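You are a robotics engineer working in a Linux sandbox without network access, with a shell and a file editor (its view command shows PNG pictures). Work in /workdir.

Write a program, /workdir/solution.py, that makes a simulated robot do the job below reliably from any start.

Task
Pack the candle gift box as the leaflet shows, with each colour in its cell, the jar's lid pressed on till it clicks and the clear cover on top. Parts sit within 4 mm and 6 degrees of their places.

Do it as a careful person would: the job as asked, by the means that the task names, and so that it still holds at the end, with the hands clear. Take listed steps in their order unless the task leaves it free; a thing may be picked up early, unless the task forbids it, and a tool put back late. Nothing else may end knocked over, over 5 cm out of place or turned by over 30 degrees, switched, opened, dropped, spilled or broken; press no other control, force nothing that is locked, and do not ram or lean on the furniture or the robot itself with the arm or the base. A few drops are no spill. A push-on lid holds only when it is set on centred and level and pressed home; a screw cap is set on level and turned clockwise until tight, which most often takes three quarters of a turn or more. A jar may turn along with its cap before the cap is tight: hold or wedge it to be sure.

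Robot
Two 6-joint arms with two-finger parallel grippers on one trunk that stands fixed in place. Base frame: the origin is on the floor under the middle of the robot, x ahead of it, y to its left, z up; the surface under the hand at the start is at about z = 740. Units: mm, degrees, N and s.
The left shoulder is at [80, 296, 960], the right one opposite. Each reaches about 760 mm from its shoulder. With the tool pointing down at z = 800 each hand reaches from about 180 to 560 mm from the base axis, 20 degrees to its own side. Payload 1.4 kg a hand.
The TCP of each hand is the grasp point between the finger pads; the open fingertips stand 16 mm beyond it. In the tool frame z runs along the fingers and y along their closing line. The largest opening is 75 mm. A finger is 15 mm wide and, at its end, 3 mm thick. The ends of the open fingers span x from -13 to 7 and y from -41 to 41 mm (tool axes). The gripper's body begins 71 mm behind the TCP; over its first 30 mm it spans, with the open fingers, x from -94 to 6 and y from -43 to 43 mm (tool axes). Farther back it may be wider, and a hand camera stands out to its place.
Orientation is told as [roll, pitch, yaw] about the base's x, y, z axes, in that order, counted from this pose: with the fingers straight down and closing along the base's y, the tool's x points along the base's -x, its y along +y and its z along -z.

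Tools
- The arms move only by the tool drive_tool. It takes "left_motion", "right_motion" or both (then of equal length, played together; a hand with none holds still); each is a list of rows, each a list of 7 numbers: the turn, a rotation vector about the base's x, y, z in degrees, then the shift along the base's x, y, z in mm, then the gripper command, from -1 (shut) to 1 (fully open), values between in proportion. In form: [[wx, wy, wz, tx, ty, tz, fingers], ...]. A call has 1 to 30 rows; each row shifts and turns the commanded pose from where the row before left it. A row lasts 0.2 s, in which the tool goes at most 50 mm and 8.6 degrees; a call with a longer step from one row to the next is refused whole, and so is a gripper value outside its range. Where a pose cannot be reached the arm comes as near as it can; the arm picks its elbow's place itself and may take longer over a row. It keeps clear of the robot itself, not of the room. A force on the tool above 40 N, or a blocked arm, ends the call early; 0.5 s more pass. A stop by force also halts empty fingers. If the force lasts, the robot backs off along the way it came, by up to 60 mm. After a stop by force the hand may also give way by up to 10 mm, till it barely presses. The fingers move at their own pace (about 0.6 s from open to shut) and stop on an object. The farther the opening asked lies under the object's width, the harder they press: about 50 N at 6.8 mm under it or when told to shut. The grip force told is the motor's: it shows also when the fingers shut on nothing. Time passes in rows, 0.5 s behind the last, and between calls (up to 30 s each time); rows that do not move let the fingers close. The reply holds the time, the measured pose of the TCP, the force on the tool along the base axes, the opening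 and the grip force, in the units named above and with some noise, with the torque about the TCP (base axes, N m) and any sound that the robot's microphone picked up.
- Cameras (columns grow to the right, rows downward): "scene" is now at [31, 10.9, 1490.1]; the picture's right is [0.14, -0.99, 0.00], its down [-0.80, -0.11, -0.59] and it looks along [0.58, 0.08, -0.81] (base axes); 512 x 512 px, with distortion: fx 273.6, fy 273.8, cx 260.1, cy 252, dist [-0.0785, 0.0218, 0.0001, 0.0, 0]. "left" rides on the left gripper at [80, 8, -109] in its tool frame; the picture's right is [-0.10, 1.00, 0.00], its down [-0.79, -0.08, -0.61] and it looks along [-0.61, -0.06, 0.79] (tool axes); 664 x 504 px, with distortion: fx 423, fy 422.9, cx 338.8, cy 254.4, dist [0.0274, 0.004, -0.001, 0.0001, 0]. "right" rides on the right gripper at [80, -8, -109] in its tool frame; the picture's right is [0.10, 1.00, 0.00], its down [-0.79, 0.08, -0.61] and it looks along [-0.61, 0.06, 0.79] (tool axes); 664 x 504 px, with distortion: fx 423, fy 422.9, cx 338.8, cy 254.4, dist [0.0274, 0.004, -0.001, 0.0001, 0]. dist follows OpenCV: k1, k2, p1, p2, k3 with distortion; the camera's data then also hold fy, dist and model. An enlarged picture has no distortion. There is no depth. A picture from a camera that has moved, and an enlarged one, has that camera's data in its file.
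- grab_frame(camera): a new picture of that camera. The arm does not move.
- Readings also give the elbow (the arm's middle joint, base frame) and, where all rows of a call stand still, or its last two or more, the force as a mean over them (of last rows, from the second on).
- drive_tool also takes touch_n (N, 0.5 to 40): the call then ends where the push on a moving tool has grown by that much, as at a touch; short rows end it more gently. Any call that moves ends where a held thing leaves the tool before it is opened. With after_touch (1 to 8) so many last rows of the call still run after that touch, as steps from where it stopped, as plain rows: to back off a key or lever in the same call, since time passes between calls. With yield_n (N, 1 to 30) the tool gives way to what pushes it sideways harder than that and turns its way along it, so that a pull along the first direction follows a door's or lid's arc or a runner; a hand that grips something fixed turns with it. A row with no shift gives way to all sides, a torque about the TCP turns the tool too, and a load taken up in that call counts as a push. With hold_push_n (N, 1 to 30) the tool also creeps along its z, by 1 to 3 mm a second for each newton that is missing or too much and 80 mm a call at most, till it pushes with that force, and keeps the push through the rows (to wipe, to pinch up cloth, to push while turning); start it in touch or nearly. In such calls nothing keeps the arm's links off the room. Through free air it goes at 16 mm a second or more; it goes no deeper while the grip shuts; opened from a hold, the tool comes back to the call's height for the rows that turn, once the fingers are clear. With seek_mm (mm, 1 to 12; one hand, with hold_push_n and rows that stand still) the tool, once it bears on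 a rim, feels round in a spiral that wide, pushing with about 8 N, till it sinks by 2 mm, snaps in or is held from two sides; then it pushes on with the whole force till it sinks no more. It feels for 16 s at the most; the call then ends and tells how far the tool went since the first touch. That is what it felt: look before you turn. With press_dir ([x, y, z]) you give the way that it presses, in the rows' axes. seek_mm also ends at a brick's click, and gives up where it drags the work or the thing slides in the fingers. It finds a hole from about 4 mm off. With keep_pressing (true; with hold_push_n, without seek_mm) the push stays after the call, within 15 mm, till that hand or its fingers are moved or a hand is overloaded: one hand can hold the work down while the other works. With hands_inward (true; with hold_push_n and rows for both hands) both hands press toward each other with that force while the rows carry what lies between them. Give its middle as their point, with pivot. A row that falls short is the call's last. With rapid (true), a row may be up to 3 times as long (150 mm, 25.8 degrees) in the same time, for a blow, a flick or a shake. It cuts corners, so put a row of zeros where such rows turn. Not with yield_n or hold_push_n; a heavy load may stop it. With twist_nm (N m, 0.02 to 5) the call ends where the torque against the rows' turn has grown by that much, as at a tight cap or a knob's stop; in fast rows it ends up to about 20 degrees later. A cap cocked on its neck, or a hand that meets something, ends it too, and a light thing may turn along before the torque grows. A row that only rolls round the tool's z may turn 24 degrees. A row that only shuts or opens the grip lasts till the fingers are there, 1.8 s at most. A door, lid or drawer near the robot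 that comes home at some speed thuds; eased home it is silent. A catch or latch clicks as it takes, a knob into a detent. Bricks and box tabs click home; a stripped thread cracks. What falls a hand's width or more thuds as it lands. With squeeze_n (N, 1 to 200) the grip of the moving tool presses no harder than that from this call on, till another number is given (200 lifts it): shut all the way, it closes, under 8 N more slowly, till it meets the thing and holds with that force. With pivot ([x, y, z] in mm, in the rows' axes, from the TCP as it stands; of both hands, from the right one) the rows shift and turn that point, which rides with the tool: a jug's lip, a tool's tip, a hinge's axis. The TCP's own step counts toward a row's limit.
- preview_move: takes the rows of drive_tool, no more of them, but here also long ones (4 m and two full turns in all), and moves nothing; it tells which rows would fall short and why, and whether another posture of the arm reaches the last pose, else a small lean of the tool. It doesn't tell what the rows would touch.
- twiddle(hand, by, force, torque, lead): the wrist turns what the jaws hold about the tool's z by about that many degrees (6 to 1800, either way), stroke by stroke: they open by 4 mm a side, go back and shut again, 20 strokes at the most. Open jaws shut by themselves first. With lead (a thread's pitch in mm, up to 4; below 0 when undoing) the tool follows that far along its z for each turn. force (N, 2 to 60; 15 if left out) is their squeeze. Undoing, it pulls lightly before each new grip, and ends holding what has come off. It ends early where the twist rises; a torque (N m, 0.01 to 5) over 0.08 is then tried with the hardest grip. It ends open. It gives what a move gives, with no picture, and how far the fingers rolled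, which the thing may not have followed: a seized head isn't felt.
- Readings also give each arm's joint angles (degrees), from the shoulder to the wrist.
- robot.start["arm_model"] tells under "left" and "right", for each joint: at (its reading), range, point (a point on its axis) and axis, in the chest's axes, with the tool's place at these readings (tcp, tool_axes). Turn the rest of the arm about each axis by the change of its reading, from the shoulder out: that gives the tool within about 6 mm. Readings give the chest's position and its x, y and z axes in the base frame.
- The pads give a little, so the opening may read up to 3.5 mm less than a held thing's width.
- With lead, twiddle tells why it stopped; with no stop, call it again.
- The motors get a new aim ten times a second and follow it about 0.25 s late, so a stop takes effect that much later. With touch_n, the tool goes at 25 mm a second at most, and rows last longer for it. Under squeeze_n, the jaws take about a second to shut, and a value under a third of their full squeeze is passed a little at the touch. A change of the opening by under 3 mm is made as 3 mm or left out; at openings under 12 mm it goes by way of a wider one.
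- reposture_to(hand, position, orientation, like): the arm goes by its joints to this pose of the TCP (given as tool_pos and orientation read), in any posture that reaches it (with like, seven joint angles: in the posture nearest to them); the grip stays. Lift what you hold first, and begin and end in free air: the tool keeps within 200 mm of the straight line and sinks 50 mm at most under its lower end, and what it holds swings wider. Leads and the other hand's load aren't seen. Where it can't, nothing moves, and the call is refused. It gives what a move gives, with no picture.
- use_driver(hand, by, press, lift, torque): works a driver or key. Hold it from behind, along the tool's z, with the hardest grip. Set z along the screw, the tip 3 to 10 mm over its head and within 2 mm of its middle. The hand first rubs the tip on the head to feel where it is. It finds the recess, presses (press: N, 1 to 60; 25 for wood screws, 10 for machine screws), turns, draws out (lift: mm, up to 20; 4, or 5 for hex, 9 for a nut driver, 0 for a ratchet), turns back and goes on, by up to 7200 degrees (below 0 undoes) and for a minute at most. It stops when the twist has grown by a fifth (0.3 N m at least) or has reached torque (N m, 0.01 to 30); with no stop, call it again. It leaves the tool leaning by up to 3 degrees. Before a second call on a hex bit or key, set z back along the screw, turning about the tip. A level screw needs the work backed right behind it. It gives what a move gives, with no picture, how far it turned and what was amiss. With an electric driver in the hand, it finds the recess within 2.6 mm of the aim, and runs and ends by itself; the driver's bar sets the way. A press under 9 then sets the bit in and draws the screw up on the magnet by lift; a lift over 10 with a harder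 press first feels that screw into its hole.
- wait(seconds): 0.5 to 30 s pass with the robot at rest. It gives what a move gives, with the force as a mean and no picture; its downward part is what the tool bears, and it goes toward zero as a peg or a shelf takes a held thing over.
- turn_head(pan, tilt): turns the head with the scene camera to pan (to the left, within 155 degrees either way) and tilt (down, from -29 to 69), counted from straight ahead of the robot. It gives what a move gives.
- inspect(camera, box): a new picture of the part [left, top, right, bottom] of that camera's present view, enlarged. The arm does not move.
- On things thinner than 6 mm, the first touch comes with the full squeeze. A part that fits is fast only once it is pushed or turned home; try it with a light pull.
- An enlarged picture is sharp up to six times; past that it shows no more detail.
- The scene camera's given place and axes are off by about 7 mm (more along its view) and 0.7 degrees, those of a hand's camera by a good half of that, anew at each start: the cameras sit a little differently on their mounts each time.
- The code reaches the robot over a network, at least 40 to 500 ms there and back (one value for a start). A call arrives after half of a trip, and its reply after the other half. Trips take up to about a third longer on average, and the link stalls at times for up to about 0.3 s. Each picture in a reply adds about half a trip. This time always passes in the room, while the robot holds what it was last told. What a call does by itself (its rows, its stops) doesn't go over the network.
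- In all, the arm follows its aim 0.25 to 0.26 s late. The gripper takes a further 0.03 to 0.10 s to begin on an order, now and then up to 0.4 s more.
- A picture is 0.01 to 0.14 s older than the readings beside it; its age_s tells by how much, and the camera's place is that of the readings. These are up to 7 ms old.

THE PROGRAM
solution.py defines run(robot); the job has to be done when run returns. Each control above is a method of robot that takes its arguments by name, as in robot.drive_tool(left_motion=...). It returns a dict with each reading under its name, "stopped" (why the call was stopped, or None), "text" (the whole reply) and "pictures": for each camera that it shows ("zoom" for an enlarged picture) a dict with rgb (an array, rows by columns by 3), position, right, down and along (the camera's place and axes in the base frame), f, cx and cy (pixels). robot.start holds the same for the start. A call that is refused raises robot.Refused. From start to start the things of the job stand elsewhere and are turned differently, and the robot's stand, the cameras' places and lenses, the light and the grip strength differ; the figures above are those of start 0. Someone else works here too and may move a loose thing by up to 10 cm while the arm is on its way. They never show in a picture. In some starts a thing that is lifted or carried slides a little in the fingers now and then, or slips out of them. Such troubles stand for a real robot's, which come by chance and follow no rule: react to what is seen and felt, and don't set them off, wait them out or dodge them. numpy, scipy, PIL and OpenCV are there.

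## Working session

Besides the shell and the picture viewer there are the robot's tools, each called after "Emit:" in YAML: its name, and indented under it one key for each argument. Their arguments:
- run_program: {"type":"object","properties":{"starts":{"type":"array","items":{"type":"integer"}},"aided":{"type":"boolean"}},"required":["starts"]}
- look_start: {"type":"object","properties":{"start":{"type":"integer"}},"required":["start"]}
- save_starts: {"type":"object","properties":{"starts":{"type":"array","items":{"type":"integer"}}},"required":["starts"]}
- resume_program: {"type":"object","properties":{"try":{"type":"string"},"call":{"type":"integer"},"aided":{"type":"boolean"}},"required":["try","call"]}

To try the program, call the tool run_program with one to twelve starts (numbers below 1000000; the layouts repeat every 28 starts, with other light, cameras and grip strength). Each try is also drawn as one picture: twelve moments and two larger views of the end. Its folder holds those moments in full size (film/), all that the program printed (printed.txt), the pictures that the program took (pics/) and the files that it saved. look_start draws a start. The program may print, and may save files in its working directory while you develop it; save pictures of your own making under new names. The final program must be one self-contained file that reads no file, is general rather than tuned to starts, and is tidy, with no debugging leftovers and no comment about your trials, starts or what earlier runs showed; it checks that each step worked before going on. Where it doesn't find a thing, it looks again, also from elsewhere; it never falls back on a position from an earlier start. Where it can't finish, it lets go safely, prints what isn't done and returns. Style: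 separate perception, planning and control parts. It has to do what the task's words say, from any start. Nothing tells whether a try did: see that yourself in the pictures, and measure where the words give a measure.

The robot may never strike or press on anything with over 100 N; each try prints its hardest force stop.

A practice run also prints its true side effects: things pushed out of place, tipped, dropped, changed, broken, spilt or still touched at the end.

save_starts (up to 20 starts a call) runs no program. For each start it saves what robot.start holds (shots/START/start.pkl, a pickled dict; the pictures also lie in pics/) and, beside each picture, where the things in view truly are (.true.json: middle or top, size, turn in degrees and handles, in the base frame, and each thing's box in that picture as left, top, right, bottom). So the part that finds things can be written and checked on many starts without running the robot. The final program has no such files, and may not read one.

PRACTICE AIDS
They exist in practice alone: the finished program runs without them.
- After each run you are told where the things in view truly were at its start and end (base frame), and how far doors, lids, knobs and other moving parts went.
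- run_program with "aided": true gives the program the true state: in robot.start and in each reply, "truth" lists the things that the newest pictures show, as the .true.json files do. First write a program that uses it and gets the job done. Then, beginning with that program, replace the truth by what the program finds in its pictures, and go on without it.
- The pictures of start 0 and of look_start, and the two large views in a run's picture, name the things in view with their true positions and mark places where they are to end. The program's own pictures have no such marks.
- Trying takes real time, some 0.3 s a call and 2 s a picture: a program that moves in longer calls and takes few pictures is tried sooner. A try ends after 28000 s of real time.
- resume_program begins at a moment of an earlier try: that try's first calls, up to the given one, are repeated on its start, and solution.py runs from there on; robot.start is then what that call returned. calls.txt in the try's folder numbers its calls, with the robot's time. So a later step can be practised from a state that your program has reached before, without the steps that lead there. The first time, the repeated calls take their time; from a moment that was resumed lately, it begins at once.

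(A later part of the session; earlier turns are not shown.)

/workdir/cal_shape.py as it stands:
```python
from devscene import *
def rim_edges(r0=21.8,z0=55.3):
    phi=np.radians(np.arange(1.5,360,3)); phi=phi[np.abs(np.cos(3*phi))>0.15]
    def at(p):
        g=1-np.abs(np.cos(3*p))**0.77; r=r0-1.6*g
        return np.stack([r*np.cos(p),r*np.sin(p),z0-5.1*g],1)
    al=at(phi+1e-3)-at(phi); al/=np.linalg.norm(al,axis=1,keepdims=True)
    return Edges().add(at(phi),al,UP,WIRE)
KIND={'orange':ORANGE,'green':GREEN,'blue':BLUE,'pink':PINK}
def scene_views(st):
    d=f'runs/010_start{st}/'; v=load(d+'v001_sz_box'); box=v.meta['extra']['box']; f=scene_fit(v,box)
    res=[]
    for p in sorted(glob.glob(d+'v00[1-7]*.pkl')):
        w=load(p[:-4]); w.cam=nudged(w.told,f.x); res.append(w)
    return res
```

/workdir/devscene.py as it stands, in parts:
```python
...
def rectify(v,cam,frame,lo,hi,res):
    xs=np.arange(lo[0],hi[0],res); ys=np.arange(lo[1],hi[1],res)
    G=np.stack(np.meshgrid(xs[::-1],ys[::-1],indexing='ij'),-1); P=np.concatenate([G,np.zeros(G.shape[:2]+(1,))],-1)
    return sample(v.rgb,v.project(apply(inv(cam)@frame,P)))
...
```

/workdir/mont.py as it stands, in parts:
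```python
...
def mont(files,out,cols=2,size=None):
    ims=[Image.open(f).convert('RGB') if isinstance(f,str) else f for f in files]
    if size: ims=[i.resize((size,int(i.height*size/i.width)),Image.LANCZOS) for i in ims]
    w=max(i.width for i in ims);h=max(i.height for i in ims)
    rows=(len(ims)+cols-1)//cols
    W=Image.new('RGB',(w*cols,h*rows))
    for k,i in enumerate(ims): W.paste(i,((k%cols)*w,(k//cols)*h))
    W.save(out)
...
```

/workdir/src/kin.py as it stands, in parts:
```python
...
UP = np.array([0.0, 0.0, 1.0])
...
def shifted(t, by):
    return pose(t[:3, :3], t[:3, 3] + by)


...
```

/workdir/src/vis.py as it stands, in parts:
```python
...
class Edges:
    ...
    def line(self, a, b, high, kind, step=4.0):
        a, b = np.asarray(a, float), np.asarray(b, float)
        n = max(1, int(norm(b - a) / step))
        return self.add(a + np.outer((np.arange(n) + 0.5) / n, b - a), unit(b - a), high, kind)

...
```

```bash
cd /workdir; cat > /tmp/c5.py <<'E'
import sys; sys.path.insert(0,'/workdir')
from cal_shape import *
ims=[]
for st in (2,10):
    vs=scene_views(st); box=vs[0].meta['extra']['box']; B=shifted(box,[-35,25,0])
    for w,lo,hi in ((vs[5],(-165,-455),(-105,-395)),(vs[5],(105,-455),(165,-395)),(vs[3],(-165,395),(-105,455))):
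        im=rectify(w,w.cam,B,lo,hi,.15).copy()
        for k in range(0,60,10): 
            cv2.line(im,(int((k+5)/.15),0),(int((k+5)/.15),399),(255,0,0),1); cv2.line(im,(0,int((k+5)/.15)),(399,int((k+5)/.15)),(255,0,0),1)
        ims.append(Image.fromarray(im))
    for w in vs[1:2]:
        im=rectify(w,w.cam,shifted(B,UP*13),(-70,85),(140,230),.5).copy(); ims.append(Image.fromarray(im))
mont(ims,'/tmp/m1.png',4)
E
python3 /tmp/c5.py
```

```text
(no output)
```

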